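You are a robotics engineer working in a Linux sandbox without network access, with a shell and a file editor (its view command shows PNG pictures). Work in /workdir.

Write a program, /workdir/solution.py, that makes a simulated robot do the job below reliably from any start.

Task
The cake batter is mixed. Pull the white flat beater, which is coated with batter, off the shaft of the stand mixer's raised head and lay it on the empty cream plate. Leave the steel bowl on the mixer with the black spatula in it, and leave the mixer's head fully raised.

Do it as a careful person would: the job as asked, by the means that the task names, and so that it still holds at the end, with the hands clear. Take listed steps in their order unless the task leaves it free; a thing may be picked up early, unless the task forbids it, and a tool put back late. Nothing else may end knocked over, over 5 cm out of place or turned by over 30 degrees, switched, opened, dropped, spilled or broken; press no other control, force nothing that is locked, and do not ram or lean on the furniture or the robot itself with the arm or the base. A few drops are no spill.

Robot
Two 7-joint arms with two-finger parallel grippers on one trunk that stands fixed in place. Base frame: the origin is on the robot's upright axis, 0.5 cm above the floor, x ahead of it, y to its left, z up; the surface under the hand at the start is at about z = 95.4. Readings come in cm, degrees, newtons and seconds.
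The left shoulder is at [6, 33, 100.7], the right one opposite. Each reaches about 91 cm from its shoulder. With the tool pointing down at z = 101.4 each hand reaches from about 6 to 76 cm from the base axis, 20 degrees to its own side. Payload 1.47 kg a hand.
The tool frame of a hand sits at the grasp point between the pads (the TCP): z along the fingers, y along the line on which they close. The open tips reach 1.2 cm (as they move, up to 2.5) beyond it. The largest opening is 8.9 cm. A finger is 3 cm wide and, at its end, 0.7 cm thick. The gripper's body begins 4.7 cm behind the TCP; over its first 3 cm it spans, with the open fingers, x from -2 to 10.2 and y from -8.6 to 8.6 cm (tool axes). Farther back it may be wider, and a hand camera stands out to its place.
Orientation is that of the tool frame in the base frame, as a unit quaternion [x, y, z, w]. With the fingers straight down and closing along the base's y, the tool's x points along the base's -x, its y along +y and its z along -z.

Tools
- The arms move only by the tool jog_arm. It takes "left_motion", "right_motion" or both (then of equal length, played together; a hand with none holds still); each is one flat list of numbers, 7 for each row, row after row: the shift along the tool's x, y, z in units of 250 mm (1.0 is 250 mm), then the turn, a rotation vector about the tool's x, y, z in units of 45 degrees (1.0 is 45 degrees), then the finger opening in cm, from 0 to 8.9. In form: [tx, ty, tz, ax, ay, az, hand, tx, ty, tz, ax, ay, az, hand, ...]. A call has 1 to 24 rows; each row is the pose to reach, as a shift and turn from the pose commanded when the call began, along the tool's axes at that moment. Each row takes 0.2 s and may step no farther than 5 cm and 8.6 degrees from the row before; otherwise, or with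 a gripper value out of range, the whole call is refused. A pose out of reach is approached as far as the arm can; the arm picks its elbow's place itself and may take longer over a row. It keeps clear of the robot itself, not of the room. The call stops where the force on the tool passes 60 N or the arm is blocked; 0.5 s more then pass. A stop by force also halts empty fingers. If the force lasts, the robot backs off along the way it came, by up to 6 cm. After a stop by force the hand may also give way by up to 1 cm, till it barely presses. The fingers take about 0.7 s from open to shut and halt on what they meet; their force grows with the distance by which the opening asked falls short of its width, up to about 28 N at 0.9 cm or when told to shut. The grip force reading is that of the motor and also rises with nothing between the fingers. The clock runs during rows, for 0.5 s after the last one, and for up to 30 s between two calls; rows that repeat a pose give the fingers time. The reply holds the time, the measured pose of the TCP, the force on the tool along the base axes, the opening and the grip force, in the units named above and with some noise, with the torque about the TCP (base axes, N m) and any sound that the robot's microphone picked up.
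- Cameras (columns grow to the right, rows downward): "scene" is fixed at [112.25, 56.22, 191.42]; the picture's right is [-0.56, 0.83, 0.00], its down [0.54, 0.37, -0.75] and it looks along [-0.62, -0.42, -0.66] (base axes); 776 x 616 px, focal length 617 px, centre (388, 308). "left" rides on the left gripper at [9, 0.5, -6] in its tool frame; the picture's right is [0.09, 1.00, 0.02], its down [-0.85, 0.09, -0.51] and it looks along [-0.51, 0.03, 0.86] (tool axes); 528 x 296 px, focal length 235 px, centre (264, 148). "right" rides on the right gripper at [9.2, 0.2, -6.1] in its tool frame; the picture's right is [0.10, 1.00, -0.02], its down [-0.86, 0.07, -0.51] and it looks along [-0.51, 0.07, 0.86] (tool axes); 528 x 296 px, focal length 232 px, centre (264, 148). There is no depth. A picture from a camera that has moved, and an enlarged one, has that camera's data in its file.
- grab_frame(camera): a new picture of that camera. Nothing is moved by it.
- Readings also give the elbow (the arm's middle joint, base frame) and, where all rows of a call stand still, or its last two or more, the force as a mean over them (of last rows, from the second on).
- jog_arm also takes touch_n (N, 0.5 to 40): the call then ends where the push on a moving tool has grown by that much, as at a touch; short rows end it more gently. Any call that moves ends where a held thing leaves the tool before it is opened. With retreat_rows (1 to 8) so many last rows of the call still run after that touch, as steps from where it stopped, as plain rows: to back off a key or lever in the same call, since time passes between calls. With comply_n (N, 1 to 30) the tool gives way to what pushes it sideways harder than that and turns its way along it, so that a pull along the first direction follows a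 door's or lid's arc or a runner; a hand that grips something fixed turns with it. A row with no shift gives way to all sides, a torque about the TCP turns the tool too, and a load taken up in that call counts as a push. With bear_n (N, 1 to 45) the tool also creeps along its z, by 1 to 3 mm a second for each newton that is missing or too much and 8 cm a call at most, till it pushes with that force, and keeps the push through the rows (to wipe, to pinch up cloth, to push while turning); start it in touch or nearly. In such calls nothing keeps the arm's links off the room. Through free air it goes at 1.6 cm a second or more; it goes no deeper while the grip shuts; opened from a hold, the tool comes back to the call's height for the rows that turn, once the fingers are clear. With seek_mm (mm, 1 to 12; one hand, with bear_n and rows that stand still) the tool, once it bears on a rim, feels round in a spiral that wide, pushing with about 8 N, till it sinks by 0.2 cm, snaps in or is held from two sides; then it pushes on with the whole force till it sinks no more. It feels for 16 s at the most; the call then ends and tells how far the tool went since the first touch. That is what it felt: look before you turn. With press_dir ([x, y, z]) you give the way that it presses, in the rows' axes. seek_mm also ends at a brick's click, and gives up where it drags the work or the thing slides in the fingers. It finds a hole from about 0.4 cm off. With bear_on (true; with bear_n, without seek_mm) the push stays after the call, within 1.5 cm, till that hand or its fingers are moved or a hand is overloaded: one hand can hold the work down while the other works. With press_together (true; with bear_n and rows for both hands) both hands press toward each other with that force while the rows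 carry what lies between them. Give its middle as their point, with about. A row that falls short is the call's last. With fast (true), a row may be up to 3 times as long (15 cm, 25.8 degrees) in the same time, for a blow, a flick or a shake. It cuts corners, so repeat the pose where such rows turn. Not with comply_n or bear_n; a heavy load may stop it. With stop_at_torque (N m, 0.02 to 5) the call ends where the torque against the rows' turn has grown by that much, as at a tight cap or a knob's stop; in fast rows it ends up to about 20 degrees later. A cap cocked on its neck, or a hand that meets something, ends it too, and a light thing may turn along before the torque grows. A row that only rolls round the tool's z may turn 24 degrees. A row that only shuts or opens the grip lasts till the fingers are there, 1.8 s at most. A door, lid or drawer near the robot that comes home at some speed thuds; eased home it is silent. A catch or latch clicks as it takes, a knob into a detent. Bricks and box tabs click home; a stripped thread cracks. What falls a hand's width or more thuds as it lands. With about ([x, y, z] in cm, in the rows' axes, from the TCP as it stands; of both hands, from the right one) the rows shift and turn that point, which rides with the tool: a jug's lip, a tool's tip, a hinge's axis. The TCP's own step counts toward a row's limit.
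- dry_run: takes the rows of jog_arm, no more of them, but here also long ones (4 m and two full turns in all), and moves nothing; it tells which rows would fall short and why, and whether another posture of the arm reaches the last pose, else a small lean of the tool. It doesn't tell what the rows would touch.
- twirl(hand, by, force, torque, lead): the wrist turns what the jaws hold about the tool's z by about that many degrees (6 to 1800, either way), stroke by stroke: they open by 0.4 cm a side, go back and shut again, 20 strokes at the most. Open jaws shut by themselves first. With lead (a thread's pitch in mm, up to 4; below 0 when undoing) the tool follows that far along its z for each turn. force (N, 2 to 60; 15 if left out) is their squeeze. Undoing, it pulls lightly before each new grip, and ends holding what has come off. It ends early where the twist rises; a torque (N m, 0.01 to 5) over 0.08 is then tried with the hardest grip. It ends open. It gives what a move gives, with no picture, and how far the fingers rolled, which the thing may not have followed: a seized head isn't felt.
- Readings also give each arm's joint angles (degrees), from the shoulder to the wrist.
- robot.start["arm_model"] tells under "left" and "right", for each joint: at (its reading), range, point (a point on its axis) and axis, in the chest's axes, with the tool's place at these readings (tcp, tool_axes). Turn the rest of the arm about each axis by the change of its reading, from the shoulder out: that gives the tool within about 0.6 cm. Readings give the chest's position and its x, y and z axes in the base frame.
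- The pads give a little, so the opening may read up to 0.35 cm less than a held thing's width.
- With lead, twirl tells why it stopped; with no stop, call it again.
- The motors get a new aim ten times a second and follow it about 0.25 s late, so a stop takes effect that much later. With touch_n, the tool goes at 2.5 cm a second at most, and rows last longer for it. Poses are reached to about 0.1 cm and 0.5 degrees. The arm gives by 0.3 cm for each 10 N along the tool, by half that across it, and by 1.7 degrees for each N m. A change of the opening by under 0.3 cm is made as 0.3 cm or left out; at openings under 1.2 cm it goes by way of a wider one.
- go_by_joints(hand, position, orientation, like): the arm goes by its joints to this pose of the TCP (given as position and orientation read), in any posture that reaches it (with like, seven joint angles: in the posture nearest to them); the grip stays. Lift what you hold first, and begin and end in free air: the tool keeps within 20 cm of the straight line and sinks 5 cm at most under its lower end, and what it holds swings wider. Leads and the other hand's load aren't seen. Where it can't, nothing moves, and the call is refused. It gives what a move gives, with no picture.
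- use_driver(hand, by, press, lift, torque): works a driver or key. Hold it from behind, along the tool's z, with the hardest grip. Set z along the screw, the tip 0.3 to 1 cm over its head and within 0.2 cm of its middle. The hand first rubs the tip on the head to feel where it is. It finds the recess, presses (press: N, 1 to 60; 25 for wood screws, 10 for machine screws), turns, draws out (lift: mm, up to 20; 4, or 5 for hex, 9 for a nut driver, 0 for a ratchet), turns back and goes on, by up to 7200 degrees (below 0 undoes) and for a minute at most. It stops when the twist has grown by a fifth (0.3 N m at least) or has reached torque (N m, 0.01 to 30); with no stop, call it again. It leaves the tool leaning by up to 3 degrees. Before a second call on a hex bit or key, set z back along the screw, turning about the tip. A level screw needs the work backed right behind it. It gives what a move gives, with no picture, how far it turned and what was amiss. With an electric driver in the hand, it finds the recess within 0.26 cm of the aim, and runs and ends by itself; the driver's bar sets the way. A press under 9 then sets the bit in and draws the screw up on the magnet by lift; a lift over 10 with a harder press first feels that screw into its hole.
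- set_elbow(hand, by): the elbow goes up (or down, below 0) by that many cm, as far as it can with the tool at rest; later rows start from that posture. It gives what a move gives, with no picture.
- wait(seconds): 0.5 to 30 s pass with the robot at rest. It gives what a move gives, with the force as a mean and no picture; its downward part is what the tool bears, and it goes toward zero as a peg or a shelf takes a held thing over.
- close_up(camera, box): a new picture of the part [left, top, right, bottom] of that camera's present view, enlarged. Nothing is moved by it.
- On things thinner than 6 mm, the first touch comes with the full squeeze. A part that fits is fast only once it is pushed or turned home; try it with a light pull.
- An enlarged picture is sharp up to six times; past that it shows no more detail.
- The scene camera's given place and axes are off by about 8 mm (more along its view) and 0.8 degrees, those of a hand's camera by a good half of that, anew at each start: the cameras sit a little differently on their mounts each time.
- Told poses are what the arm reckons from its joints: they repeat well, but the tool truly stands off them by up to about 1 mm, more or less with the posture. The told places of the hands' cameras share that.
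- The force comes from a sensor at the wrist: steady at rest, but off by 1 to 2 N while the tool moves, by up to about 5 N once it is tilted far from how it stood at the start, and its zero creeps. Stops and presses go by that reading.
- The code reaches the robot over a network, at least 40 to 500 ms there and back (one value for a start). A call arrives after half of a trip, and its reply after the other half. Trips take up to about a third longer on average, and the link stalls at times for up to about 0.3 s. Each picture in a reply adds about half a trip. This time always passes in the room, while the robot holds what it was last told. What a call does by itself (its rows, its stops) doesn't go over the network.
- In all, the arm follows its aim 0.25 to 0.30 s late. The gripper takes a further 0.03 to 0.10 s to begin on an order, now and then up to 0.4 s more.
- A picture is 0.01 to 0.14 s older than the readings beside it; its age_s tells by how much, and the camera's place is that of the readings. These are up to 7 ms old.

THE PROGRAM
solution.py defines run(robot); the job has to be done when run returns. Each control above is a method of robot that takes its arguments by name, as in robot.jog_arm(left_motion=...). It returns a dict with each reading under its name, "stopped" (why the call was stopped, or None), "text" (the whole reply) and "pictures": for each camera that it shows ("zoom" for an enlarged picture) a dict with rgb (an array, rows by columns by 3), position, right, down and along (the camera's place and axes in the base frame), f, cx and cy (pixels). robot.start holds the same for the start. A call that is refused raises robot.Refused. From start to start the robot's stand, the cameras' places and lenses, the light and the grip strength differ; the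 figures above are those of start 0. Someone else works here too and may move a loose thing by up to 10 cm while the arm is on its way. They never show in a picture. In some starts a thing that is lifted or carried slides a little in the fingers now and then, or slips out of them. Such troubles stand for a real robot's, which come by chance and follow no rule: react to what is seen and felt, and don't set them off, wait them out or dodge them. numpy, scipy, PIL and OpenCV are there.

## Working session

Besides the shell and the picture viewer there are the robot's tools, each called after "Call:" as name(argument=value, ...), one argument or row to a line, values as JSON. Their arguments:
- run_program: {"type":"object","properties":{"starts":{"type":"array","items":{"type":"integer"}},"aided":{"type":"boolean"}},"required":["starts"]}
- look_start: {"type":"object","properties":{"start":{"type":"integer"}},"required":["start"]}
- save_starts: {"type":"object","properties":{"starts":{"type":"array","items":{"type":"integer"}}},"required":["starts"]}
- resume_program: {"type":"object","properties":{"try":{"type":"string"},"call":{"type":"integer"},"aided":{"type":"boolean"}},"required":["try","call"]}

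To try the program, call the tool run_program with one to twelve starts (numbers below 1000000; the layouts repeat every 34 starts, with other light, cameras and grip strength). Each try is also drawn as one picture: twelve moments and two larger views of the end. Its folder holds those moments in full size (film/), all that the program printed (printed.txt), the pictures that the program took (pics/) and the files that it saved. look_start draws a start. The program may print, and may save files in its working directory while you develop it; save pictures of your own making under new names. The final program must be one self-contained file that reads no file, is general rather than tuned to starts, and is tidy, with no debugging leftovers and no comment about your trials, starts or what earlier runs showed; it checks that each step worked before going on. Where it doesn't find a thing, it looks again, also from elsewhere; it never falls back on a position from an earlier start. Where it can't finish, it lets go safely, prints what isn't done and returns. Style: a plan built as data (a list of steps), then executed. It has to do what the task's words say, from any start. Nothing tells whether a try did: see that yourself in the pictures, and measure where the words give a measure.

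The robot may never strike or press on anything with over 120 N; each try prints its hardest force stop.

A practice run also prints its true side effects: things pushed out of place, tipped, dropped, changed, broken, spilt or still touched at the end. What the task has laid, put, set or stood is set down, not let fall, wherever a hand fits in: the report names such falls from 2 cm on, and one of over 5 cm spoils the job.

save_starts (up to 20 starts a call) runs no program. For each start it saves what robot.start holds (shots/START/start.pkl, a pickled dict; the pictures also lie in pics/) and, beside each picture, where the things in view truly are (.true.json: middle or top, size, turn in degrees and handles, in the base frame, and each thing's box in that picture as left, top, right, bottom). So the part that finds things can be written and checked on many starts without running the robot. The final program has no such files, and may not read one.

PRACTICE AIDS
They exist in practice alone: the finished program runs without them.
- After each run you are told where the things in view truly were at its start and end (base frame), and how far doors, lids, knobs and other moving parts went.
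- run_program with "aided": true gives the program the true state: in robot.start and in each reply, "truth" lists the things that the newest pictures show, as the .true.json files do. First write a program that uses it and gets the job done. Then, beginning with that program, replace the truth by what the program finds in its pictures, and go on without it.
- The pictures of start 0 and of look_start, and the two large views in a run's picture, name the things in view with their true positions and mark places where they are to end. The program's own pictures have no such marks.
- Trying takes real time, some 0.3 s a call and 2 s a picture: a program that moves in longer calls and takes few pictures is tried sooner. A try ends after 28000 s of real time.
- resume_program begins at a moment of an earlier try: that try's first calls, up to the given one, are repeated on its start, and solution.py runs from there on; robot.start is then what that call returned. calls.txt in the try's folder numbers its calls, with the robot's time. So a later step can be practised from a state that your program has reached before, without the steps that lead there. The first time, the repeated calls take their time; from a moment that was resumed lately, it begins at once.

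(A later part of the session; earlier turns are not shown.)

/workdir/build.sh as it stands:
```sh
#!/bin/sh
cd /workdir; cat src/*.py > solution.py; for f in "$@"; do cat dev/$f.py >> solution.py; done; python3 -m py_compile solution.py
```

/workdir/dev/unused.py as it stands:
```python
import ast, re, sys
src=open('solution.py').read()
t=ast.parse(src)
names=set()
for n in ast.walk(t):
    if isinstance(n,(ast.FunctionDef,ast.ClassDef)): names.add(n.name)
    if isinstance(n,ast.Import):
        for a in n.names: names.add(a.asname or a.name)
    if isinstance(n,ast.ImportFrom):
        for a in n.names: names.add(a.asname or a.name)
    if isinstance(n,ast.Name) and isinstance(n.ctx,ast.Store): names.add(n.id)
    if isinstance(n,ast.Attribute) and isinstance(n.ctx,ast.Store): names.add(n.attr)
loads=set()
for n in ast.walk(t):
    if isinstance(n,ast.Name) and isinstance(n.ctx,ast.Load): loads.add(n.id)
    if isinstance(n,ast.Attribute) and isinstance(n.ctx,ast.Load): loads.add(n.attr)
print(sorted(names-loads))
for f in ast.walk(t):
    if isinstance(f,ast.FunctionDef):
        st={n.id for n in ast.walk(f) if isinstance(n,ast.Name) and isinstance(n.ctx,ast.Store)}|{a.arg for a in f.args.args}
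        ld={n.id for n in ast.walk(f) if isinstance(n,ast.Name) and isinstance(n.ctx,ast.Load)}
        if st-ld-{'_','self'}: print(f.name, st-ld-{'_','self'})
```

```bash
cd /workdir && sed -n 900,1382p solution.py
```

```text
        hand.settle()

    def overlook(self, hand, target, bearing=0):
        """Bring a hand's camera over a place on the counter, from its shoulder's side."""
        home = unit((hand.arm.points[0] - target) * (1, 1, 0))
        self.face(hand, target, [target + far * turn(Z, bearing + aside) @ home + up * Z
                                 for far in (24, 34, 44, 56) for aside, up in ((0, 30), (15, 40), (-15, 40))])

    def back_off(self):
        """After a setback: take the hands out of tight places, and see that the head has not sunk."""
        with suppress(Trouble):
            if self.taker.way_out and not self.taker.held:
                self.taker.set_fingers(3)
        for hand in (self.taker, self.other(self.taker)):
            with suppress(Trouble):
                hand.withdraw()
        if self.stage in (Stage.UNDER_HEAD, Stage.HELD) and not self.taker.held:
            self.stage = Stage.LOOSE
        elif self.stage is Stage.ON_SHAFT and self.grasp is not None:
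            with suppress(Trouble):
                self.check_head()

    # ---- finding things

    def find_mixer(self):
        headings = [(turn(Z, heading), 0.96) for heading in (-8, 8, 24)]
        cameras = (self.left, self.right, self.scene)
        for height, aside, least in ((134, 0, 0.46), (145, 8, 0.42), (126, -8, 0.36)):
            for hand, y in ((self.right, -18), (self.left, 24)):
                self.face(hand, (62, 15 + aside, 118),
                          [(x, y + aside, height + up) for x in (24, 28, 20) for up in (0, 5)])
                hand.calibrate()
            views = [camera.look() for camera in cameras]
            guesses = search(mixer_outline(2.5), views, (40, -10, 105), (92, 50, 145), headings, 14)
            frame, scale, _ = best_fit(mixer_outline(1), views, guesses, (1, 1, 1, 0, 0, 6, 0.05), (1, 0.5, 0.25))
            views = [camera.look(Mixer(frame, scale).at(0, -6, -6), 13) for camera in cameras]
            frame, scale, match = best_fit(mixer_outline(0.6), views, [(frame, scale)] * 3,
                                           (0.4, 0.4, 0.4, 0, 0, 2, 0.015), (0.3, 0.15, 0.1))
            if match.mean() > least:
                self.mixer = Mixer(frame, scale)
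                self.head, self.beater = self.mixer.head, self.mixer.seated
                return
        raise Trouble("the mixer was not found")

    def spot_plate(self, known=None):
        """Look for the plate's rim in front of the mixer, or round where it was; gives the plate or None."""
        views = [camera.look() for camera in (self.left, self.right, self.scene)]
        if known:
            middle, extent, sizes, spread = known.place, (18, 18, 0), (known.scale,), (1, 1, 0, 0, 0, 0, 0)
        else:
            middle, extent = self.mixer.at(3, -47, -30.7), (30, 27, 0.75)
            sizes, spread = self.mixer.scale * np.array((0.95, 1.05)), (1, 1, 0.6, 0, 0, 0, 0.03)
        guesses = search(plate_outline(2), views, middle - extent, middle + extent,
                         [(np.eye(3), size) for size in sizes])
        frame, scale, match = best_fit(plate_outline(1), views, guesses, spread, (1, 0.5, 0.25))
        seen = match.max() > 0.5 if known else np.median(match) > 0.55
        return Plate(frame, scale) if seen else None

    def find_plate(self):
        for aside, bearing in ((0, 0), (-12, 25), (12, -25)):
            self.overlook(self.right, self.mixer.at(3, aside - 44, -31), bearing)
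            self.right.calibrate()
            if aside:
                self.overlook(self.left, self.mixer.at(3, aside - 44, -31))
            self.plate = self.spot_plate()
            if self.plate:
                rim = hoop(apply(np.linalg.inv(self.mixer.frame), self.plate.place),
                           PLATE_RADIUS * self.plate.scale, X, Y)
                self.scene.align(np.vstack([mixer_outline(1), edge(rim / self.mixer.scale, 1)]), self.mixer)
                return
        raise Trouble("the plate was not found")

    def look_round(self, what, spot):
        """Spot a thing near the plate, bringing the free hand's camera over it from several sides if need be."""
        for bearing in (None, 0, 25, -25):
            if bearing is not None:
                self.overlook(self.other(self.taker), self.plate.place, bearing)
            thing = spot()
            if thing:
                return thing
        raise Trouble(f"{what} was lost from sight")

    def plate_has_moved(self):
        plate = self.look_round("the plate", lambda: self.spot_plate(self.plate))
        has_moved = length(plate.place - self.plate.place) > 2
        if has_moved:
            self.plate = plate
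        return has_moved

    def measure_beater(self, guess, views, spread, least):
        """Fit the beater closely, near a guess."""
        frame, scale, match = best_fit(beater_outline(0.5), views, [(guess.frame, guess.scale)] * 3, spread,
                                       (0.8 * spread[0], 0.2, 0.1))
        if match.mean() < least:
            raise Trouble("the beater is not where it was expected")
        return Beater(frame, scale)

    def spot_held(self):
        """See how the beater sits in the fingers, where it may have pivoted, rolled or slid; gives it or None."""
        hand, scale = self.taker, self.taker.held.scale
        pads = apply(hand.pose, GRIP_AHEAD * Z)
        views = [hand.look(), self.other(hand).look(), self.scene.look(pads, 16)]
        sectors = np.split(hand.pose @ holds(), 11)
        guesses = [frames[blade_evidence(views, frames, scale, 0.4).argmax()] for frames in sectors]
        frames = np.array([fit(beater_outline(0.7), views, guess, scale, (0.3, 0.3, 0.03, 4, 0, 3, 0), (0.3, 0.12),
                               pose(tool_axes(hand.pose[:3, 1], guess[:3, 1]), pads))[0]
                           for guess in guesses + [hand.pose @ hand.held.frame]])
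        evidence = blade_evidence(views, frames, scale, 0.2)
        return Beater(np.linalg.inv(hand.pose) @ frames[evidence.argmax()], scale) if evidence.max() > 0.55 else None

    def measure_held(self):
        self.taker.held = self.spot_held() or self.taker.held

    def beater_has_shifted(self):
        before = self.taker.held.middle()
        self.taker.held = self.look_round("the beater", self.spot_held)
        return length(self.taker.held.middle() - before) > 1

    def likely_lyings(self):
        """Guesses at the loose beater: where it was last known to be, then wherever it is seen from several sides."""
        flat = [(turn(Z, heading) @ turn(Y, face), self.beater.scale)
                for heading in range(0, 360, 15) for face in (-90, 90)]
        middle, extent = self.mixer.at(-3, -40, -31.3), (28, 28, 0.75)
        self.overlook(self.taker, self.beater.middle() if self.stage is Stage.ASTRAY else self.plate.place)
        yield self.beater
        for bearing in (0, 30, -30):
            self.overlook(self.taker, middle, bearing)
            views = [camera.look() for camera in (self.taker, self.scene)]
            guesses = search(beater_outline(1.5), views, middle - extent, middle + extent, flat, 6)
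            yield Beater(*best_fit(beater_outline(1), views, guesses, (1, 1, 1, 8, 8, 8, 0), (1, 0.5, 0.25))[:2])

    def find_beater(self):
        for guess in self.likely_lyings():
            views = [camera.look(guess.middle(), 13) for camera in (self.taker, self.scene)]
            with suppress(Trouble):
                self.beater = self.measure_beater(guess, views, (1, 1, 1, 8, 8, 8, 0), 0.42)
                return
        raise Trouble("the beater was not found")

    def check_beater(self):
        self.plate = self.spot_plate(self.plate) or self.plate
        off = self.beater.middle() - self.plate.place
        if length(off[:2]) < 4.5 * self.plate.scale and abs(off[2]) < 2.5:
            self.stage = Stage.ON_PLATE
            return
        self.stage = Stage.ON_SHAFT if length(self.beater.place - self.mixer.place) < 3 else Stage.ASTRAY
        raise Trouble(f"the beater is {self.stage.value}")

    # ---- the mixer's head

    def head_has_sunk(self):
        """Compare the head in the scene camera's picture with how it stood at the start."""
        raised, angles = self.mixer.head, np.arange(0, 57, 0.5)
        outline = self.scene.view(self.link.robot.start["pictures"]["scene"]).trace(raised.body()[0])
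        match = self.scene.look().match(outline, raised.sinking(angles), 1, 0.2) if len(outline) > 100 else np.zeros(1)
        has_sunk = match.max() > max(match[0] + 0.15, 0.4)
        self.head = raised.moved(raised.sinking(angles[match.argmax()])) if has_sunk else raised
        return has_sunk

    def reach_nose(self, others):
        """Bring the shut left fingers in front of the head's nose."""
        hand, head = self.left, self.head
        hand.set_fingers(0)
        leans = list(product((-30, -15, 0, 15, 30), (9, 16, 24, 32)))
        routes = [[shifted(head.press(*lean), k * head.frame[:3, 2]) for k in (3.5, 6)] for lean in leans]
        space = Space(hand.arm, hand.carried(), self.room() + [others])
        choice = space.choose(routes, [abs(swing) + abs(tilt - 24) for swing, tilt in leans], hand.joints, 1.0)
        if choice is None:
            raise Trouble("the mixer's head is out of reach")
        self.travel(hand, choice[1][1])
        return routes[choice[0]][0]

    def press_nose(self, over):
        """Touch the nose and press the head back against its stop."""
        hand, (_, up_shaft, to_nose) = self.left, self.head.frame[:3, :3].T
        hand.way_out = [over, backed(over, 14)]
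        hand.reach(over)
        wanted = hand.settle() + STEADY_FORCE * unit(to_nose - 0.2 * up_shaft)
        if not hand.glide(shifted(over, -5 * to_nose), 0.25, touch_n=5):
            raise Trouble("the fingers did not meet the mixer's head")
        lacking = wanted - hand.reading("contact_force")
        for _ in range(12):
            lacking = wanted - hand.nudge(-lacking / ARM_STIFFNESS)
            if lacking @ to_nose < 3:
                return
        if lacking @ to_nose > STEADY_FORCE / 2:
            raise Trouble("the mixer's head gives way")

    def steady_head(self):
        over = self.reach_nose(self.right.shape(self.grip_postures[:5]))
        self.measure_beater(self.beater, [self.scene.look(self.beater.middle(), 12)], (0.3, 0, 0, 0, 0, 0, 0), 0.2)
        self.press_nose(over)

    def release_head(self):
        self.left.withdraw()

    def check_head(self):
        if self.head_has_sunk():
            self.press_nose(self.reach_nose(self.right.shape()))
            self.release_head()
            if self.head_has_sunk():
                raise Trouble("the mixer's head has sunk")

    # ---- taking the beater

    def lift(self):
        return self.mixer.frame[:3, :3] @ (0, -2, 6)

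    def try_grips(self, hand, grips, best, exits, room):
        """Settle on the (roll, pitch) near the best one with which the hand can get to the sleeve and away again."""
        grasps = [self.beater.grasp(*grip) for grip in grips]
        routes = [[backed(grasp, back) for back in (0, 7, 15, 7)] + [shifted(grasp, by) for by in exits]
                  for grasp in grasps]
        space = Space(hand.arm, gripper_balls(APPROACH_OPENING), room)
        choice = space.choose(routes, 8 * np.abs(np.subtract(grips, best)).sum(1), hand.joints, 0.7)
        if choice:
            self.taker, self.grip, self.grip_postures = hand, grips[choice[0]], choice[1]
        return choice is not None

    def choose_grip(self):
        """The right hand takes the beater if it can; the farther the plate, the more it has to lean over it."""
        off = -PULL_LENGTH * self.mixer.up_shaft
        distance = length(self.plate.place - self.right.arm.points[1])
        leaning = np.interp(distance, (70, 84), (27, 45)), np.interp(distance, (76, 86), (6, -4))
        options = ((self.right, list(product(range(24, 55, 6), (-6, 0, 6, 12))), leaning),
                   (self.left, list(product(range(28, 34), (LEVER_PITCH,))), (30, LEVER_PITCH)),
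                   (self.left, list(product(range(12, 49, 6), (LEVER_PITCH,))), (30, LEVER_PITCH)))
        if not any(self.try_grips(*option, (off, off + self.lift()), self.room()) for option in options):
            raise Trouble("the beater is out of reach")

    def choose_grip_from_above(self):
        x, y, z = -self.beater.frame[2, :3]
        plumb = np.degrees((np.arctan2(-z, x), np.arcsin(y)))
        grips = plumb + list(product((-8, 0, 8), (-24, -12, 0, 12, 24)))
        hands = (self.taker, self.other(self.taker))
        if not any(self.try_grips(hand, grips, plumb, (HOVER * Z,), self.room(-3)) for hand in hands):
            raise Trouble("the beater is out of reach")

    def approach_sleeve(self):
        """Bring the open fingers up to the sleeve, looking at it twice on the way."""
        hand, views = self.taker, []
        hand.set_fingers(FULL_OPENING)
        self.travel(hand, self.grip_postures[2])
        hand.settle()
        hand.calibrate()
        hand.opening = APPROACH_OPENING
        for back in (5.5, 4.5):
            views.append(hand.look())
            self.beater = self.measure_beater(self.beater, views, (0.4, 0.4, 0.4, 0, 2, 0, 0), 0.25)
            hand.way_out.insert(0, hand.pose)
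            hand.reach(backed(self.beater.grasp(*self.grip), back))
            hand.settle()

    def straddle_sleeve(self):
        if self.taker.glide(self.beater.grasp(*self.grip), 0.4, touch_n=6):
            raise Trouble("the fingers met something beside the sleeve")
        self.rest = self.taker.settle()

    def straddle_lying_sleeve(self):
        """Go down till the fingertips meet what the beater lies on."""
        grasp = self.beater.grasp(*self.grip)
        self.taker.set_fingers(3.2)
        self.taker.glide(grasp, 0.25, touch_n=4)
        if length(self.taker.pose[:3, 3] - grasp[:3, 3]) > 1.5:
            raise Trouble("the fingers did not get round the sleeve")

    def feel_for_hub(self):
        hand = self.taker
        hand.opening = 3
        hand.reach(backed(hand.pose, 0.5), 0.3)
        if not hand.glide(shifted(hand.pose, 2.8 * self.mixer.up_shaft), 0.12, touch_n=2.5):
            raise Trouble("the fingers did not meet the hub")
        hand.nudge(-0.15 * self.mixer.up_shaft)

    def grip_sleeve(self):
        hand = self.taker
        hand.set_fingers(0)
        self.grasp = hand.pose
        if abs(hand.reading("gripper_width") - 2 * self.beater.scale) > 0.4:
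            raise Trouble("the fingers did not close on the sleeve")

    def take_hold(self, stage):
        self.taker.held, self.taker.way_out, self.stage = self.beater.moved(np.linalg.inv(self.grasp)), [], stage

    def drawn(self):
        """How the pads have moved since they closed on the sleeve."""
        return apply(self.taker.pose, GRIP_AHEAD * Z) - apply(self.grasp, GRIP_AHEAD * Z)

    def draw(self, by, tilt=0):
        """Draw the gripped sleeve a little down the shaft, giving way sideways; tells the pull and the way made."""
        hand, up = self.taker, self.mixer.up_shaft
        load = hand.reading("contact_force") - self.rest
        side = load - (load @ up) * up - SIDE_FORCE[hand.name] * self.mixer.across
        load = hand.nudge(side / (1.5 * ARM_STIFFNESS) - by * up, tilt) - self.rest
        if hand.is_empty():
            raise Trouble("the fingers slid off the sleeve")
        return load @ up, -self.drawn() @ up

    def lever(self):
        """Rock the fingers on the hub's edge, which unseats the beater with no more pull than the head bears."""
        pull = gone = angle = 0
        for mark in (0.6, 0.8, 1.0, 1.2):
            while gone < mark and angle < 25 and length(self.taker.reading("moment")) < 3:
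                pull, gone = self.draw((LONE_PULL - pull) / 20, 0.9)
                angle += 0.9
            for _ in range(4):
                if gone > 1 and pull < 3:
                    return
                pull, gone = self.draw((LONE_PULL - pull) / 20, -1.5)
                angle -= 1.5

    def pull(self):
        """Draw the beater down the shaft till it hangs free; if it sticks, push it home again before giving up."""
        hand = self.taker
        limit, way = (STEADIED_PULL, PULL_LENGTH) if hand is self.right else (LONE_PULL + 1, PULL_LENGTH + 1.5)
        pull, gone = self.draw(0.15)
        for _ in range(45):
            if gone > way - 0.3 or pull > limit:
                break
            pull, gone = self.draw(0.15 if gone < 1.5 else way - gone)
        if pull > 2 or gone < 2:
            for _ in range(4):
                hand.nudge((hand.reading("contact_force") - self.rest) / ARM_STIFFNESS - self.drawn())
            raise Trouble("the beater did not come off")
        self.take_hold(Stage.UNDER_HEAD)

    def lift_clear(self):
        hand, below = self.taker, self.taker.pose
        if hand.glide(shifted(below, self.lift()), 0.5, touch_n=8):
            hand.glide(shifted(below, -self.mixer.up_shaft), 0.5, touch_n=8)
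            raise Trouble("the beater catches on something")
        self.stage = Stage.HELD

    def pick_up(self):
        self.take_hold(Stage.HELD)
        self.taker.reach(shifted(self.taker.pose, HOVER * Z), 0.5, touch_n=8)

    # ---- laying it on the plate

    def layings(self, held):
        """Tool poses in which the beater lies about flat and just meets the plate, and how poor each of them is."""
        inward = unit((self.taker.arm.points[0] - self.plate.place) * (1, 1, 0))
        heading, nod, bank, short = np.transpose(
            list(product(range(0, 360, 15), (0, 6), (-24, -12, 0, 12, 24), (0, 1.5, 3))))
        axes = turn(Z, heading) @ turn(X, nod) @ turn(Y, bank + 90 * np.sign(held.frame[2, 0]))
        tools = (pose(axes, self.plate.place + np.outer(short, inward))
                 @ np.linalg.inv(pose(held.frame[:3, :3], held.middle())))
        sink = np.minimum(self.plate.gap(tools, held.balls()), self.plate.gap(tools, gripper_balls(2 * held.scale + 1)))
        fall = np.maximum(0.4 * self.plate.scale - sink, 0)
        kept = (tools[:, :3, 2] @ inward < 0.3) & (fall < 3.5)
        return shifted(tools, np.outer(-sink, Z))[kept], (60 * fall + 40 * short)[kept]

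    def make_way(self):
        """The free hand leaves the room over the plate to the other one."""
        hand, (_, y, z) = self.other(self.taker), self.plate.place
        aside = 28 if hand is self.left else -28
        self.face(hand, self.plate.place, [(x, y + aside, z + up) for x in (36, 30) for up in (34, 42)])

    def carry(self):
        """Hover over the plate. A beater that hangs askew is to meet it tip first and pivot back as the hand sinks."""
        hand, held = self.taker, self.taker.held
        space = Space(hand.arm, hand.carried()[:3], self.room(6), hand.load())
        swing = held.swing()
        aims = (min(swing, 20), 30, 0) if swing < HANGING else (max(swing, 160), 170, 180)
        for back in swing - np.array(aims):
            tools, costs = self.layings(held.swung(-back))
            for batch in np.array_split(np.argsort(costs), len(costs) // 80 + 1)[:len(costs)]:
                paths = held.arcs(tools[batch], back)
                routes = np.stack([paths[:, -1], paths[:, 0], shifted(backed(paths[:, 0], HOVER), HOVER * Z)], 1)
                choice = space.choose(routes, costs[batch], hand.joints, 1.0, 10)
                if choice:
                    self.laying = paths[choice[0]]
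                    self.travel(hand, choice[1][2])
                    return
        raise Trouble("the plate is out of reach")

    def line_up(self):
        """Aim anew if the plate has been moved or the beater has shifted in the fingers."""
        for _ in range(4):
            self.taker.settle()
            if not any([self.beater_has_shifted(), self.plate_has_moved()]):
                return
            self.carry()

    def lower(self):
        """Feel for the plate with the beater's lowest point, follow the arc from there, and feel for it again."""
        hand, first, end = self.taker, self.laying[0], self.laying[-1]
        hand.way_out = [hand.pose]
        hand.glide(shifted(first, 2 * Z), 0.5, touch_n=3)
        hand.glide(shifted(first, -2 * Z), 0.25, touch_n=3)
        if hand.pose[2, 3] > first[2, 3] + 3:
            raise Trouble("the beater met something on its way down")
        for tool in shifted(self.laying, span((hand.pose - first)[:3, 3], 0.3 * Z, len(self.laying))):
            if length((tool - hand.pose)[:2, 3]) > 0.7:
                hand.glide(tool, 0.3, touch_n=7)
        if not hand.glide(shifted(end, -3 * Z), 0.25, touch_n=4) or hand.pose[2, 3] > end[2, 3] + 3:
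            raise Trouble("the plate was not felt where it was seen")

    def check_plate(self):
        if self.plate_has_moved():
            raise Trouble("the plate is no longer where it was")

    def let_go(self):
        hand = self.taker
        self.beater, hand.held, self.stage = hand.held.moved(hand.pose), None, Stage.LOOSE
        hand.opening = hand.reading("gripper_width") + 1
        hand.nudge(0.25 * Z)
        hand.way_out = [backed(hand.pose, 4), shifted(backed(hand.pose, 8), 8 * Z)]
        hand.withdraw()

    def put_down_short(self):
        """When giving up: set a held beater down as near to the plate as the arm can."""
        for _ in range(5):
            if not self.taker.held:
                return
            with suppress(Trouble):
                self.carry()
                self.lower()
                self.let_go()
            inward = unit((self.taker.arm.points[0] - self.plate.place) * (1, 1, 0))
            self.plate = self.plate.moved(pose(place=4 * inward))


# ---------------------------------------------------------------- the plan

Step = namedtuple("Step", "stage name action taker", defaults=[None])

# A step is taken while the beater is at its stage and, where it names one, if that hand takes the beater.
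PLAN = [
    Step(Stage.ON_SHAFT, "find the mixer", Job.find_mixer),
    Step(Stage.ON_SHAFT, "find the plate", Job.find_plate),
    Step(Stage.ON_SHAFT, "choose a grip", Job.choose_grip),
    Step(Stage.ON_SHAFT, "steady the mixer's head", Job.steady_head, "right"),
    Step(Stage.ON_SHAFT, "reach for the beater's sleeve", Job.approach_sleeve),
    Step(Stage.ON_SHAFT, "put the fingers round the sleeve", Job.straddle_sleeve),
    Step(Stage.ON_SHAFT, "feel for the hub", Job.feel_for_hub, "left"),
    Step(Stage.ON_SHAFT, "grip the sleeve", Job.grip_sleeve),
    Step(Stage.ON_SHAFT, "ease the beater out of its seat", Job.lever, "left"),
    Step(Stage.ON_SHAFT, "pull the beater off", Job.pull),
    Step(Stage.UNDER_HEAD, "let go of the head", Job.release_head, "right"),
    Step(Stage.UNDER_HEAD, "lift the beater clear", Job.lift_clear),
    Step(Stage.ASTRAY, "look at the stray beater", Job.find_beater),
    Step(Stage.ASTRAY, "choose a grip on it", Job.choose_grip_from_above),
    Step(Stage.ASTRAY, "make way", Job.make_way),
    Step(Stage.ASTRAY, "reach for it", Job.approach_sleeve),
    Step(Stage.ASTRAY, "lower the fingers round its sleeve", Job.straddle_lying_sleeve),
    Step(Stage.ASTRAY, "grip the sleeve again", Job.grip_sleeve),
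    Step(Stage.ASTRAY, "pick the beater up", Job.pick_up),
    Step(Stage.HELD, "see how the beater is held", Job.measure_held),
    Step(Stage.HELD, "make way", Job.make_way, "left"),
    Step(Stage.HELD, "carry the beater to the plate", Job.carry),
    Step(Stage.HELD, "line it up", Job.line_up),
    Step(Stage.HELD, "lower it onto the plate", Job.lower),
    Step(Stage.HELD, "see that the plate is under it", Job.check_plate),
    Step(Stage.HELD, "let go of it", Job.let_go),
    Step(Stage.LOOSE, "find the beater", Job.find_beater),
    Step(Stage.LOOSE, "see it lie on the plate", Job.check_beater),
    Step(Stage.ON_PLATE, "see that the head is fully raised", Job.check_head),
]


def execute(plan, job):
    """Take the steps that apply, in order; tells whether all of them worked."""
    for step in plan:
        if step.stage is job.stage and step.taker in (None, job.taker.name):
            try:
                step.action(job)
            except Trouble as trouble:
                print(f"could not {step.name}: {trouble}")
                job.back_off()
                return False
    return True


def run(robot):
    job = Job(robot)
    if any(execute(PLAN, job) for _ in range(ATTEMPTS)):
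        print("done: the beater lies on the plate")
    elif job.stage is Stage.ON_PLATE:
        print("not done: the mixer's head is not fully raised")
    else:
        job.put_down_short()
        print(f"not done: the beater is {job.stage.value}")
```

```bash
cd /workdir && ./build.sh && python dev/unused.py && awk 'length>120' solution.py | wc -l && grep -nE "truth|open\(|pickle|imwrite|\.save\(|sleep" solution.py; ls runs | tail -5; cp solution.py solution_071.py; rm -rf src_071; cp -r src src_071; ls runs | sed 's/.*start//' | sort -n | uniq | tr '\n' ' '
```

```text
['_']
0
438:    def is_open(self, a, b, margin):
482:        if not self.is_open(start, goal, margin):
498:        is_open = cache(lambda a, b: self.is_open(nodes[a], nodes[b], margin))
506:            blocked = [leg for leg in zip(route, route[1:]) if not is_open(*leg)]
069_start6870
069_start6901
069_start6904
069_start6938
070_start3463
0 1 2 3 4 5 6 7 8 10 15 16 20 21 22 23 24 25 26 27 28 29 30 31 36 41 43 45 70 104 138 172 204 205 207 208 209 210 211 212 213 214 215 216 217 218 219 220 221 222 223 238 239 240 241 242 273 274 275 277 279 281 283 285 287 288 290 291 306 307 308 310 311 312 314 316 317 319 322 323 325 342 376 410 444 478 512 546 580 614 648 682 716 750 784 3400 3402 3403 3405 3409 3413 3415 3417 3429 3431 3432 3433 3436 3449 3463 3467 3470 3504 6800 6802 6804 6807 6810 6815 6818 6821 6824 6827 6829 6833 6836 6867 6870 6901 6904 6938 
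```

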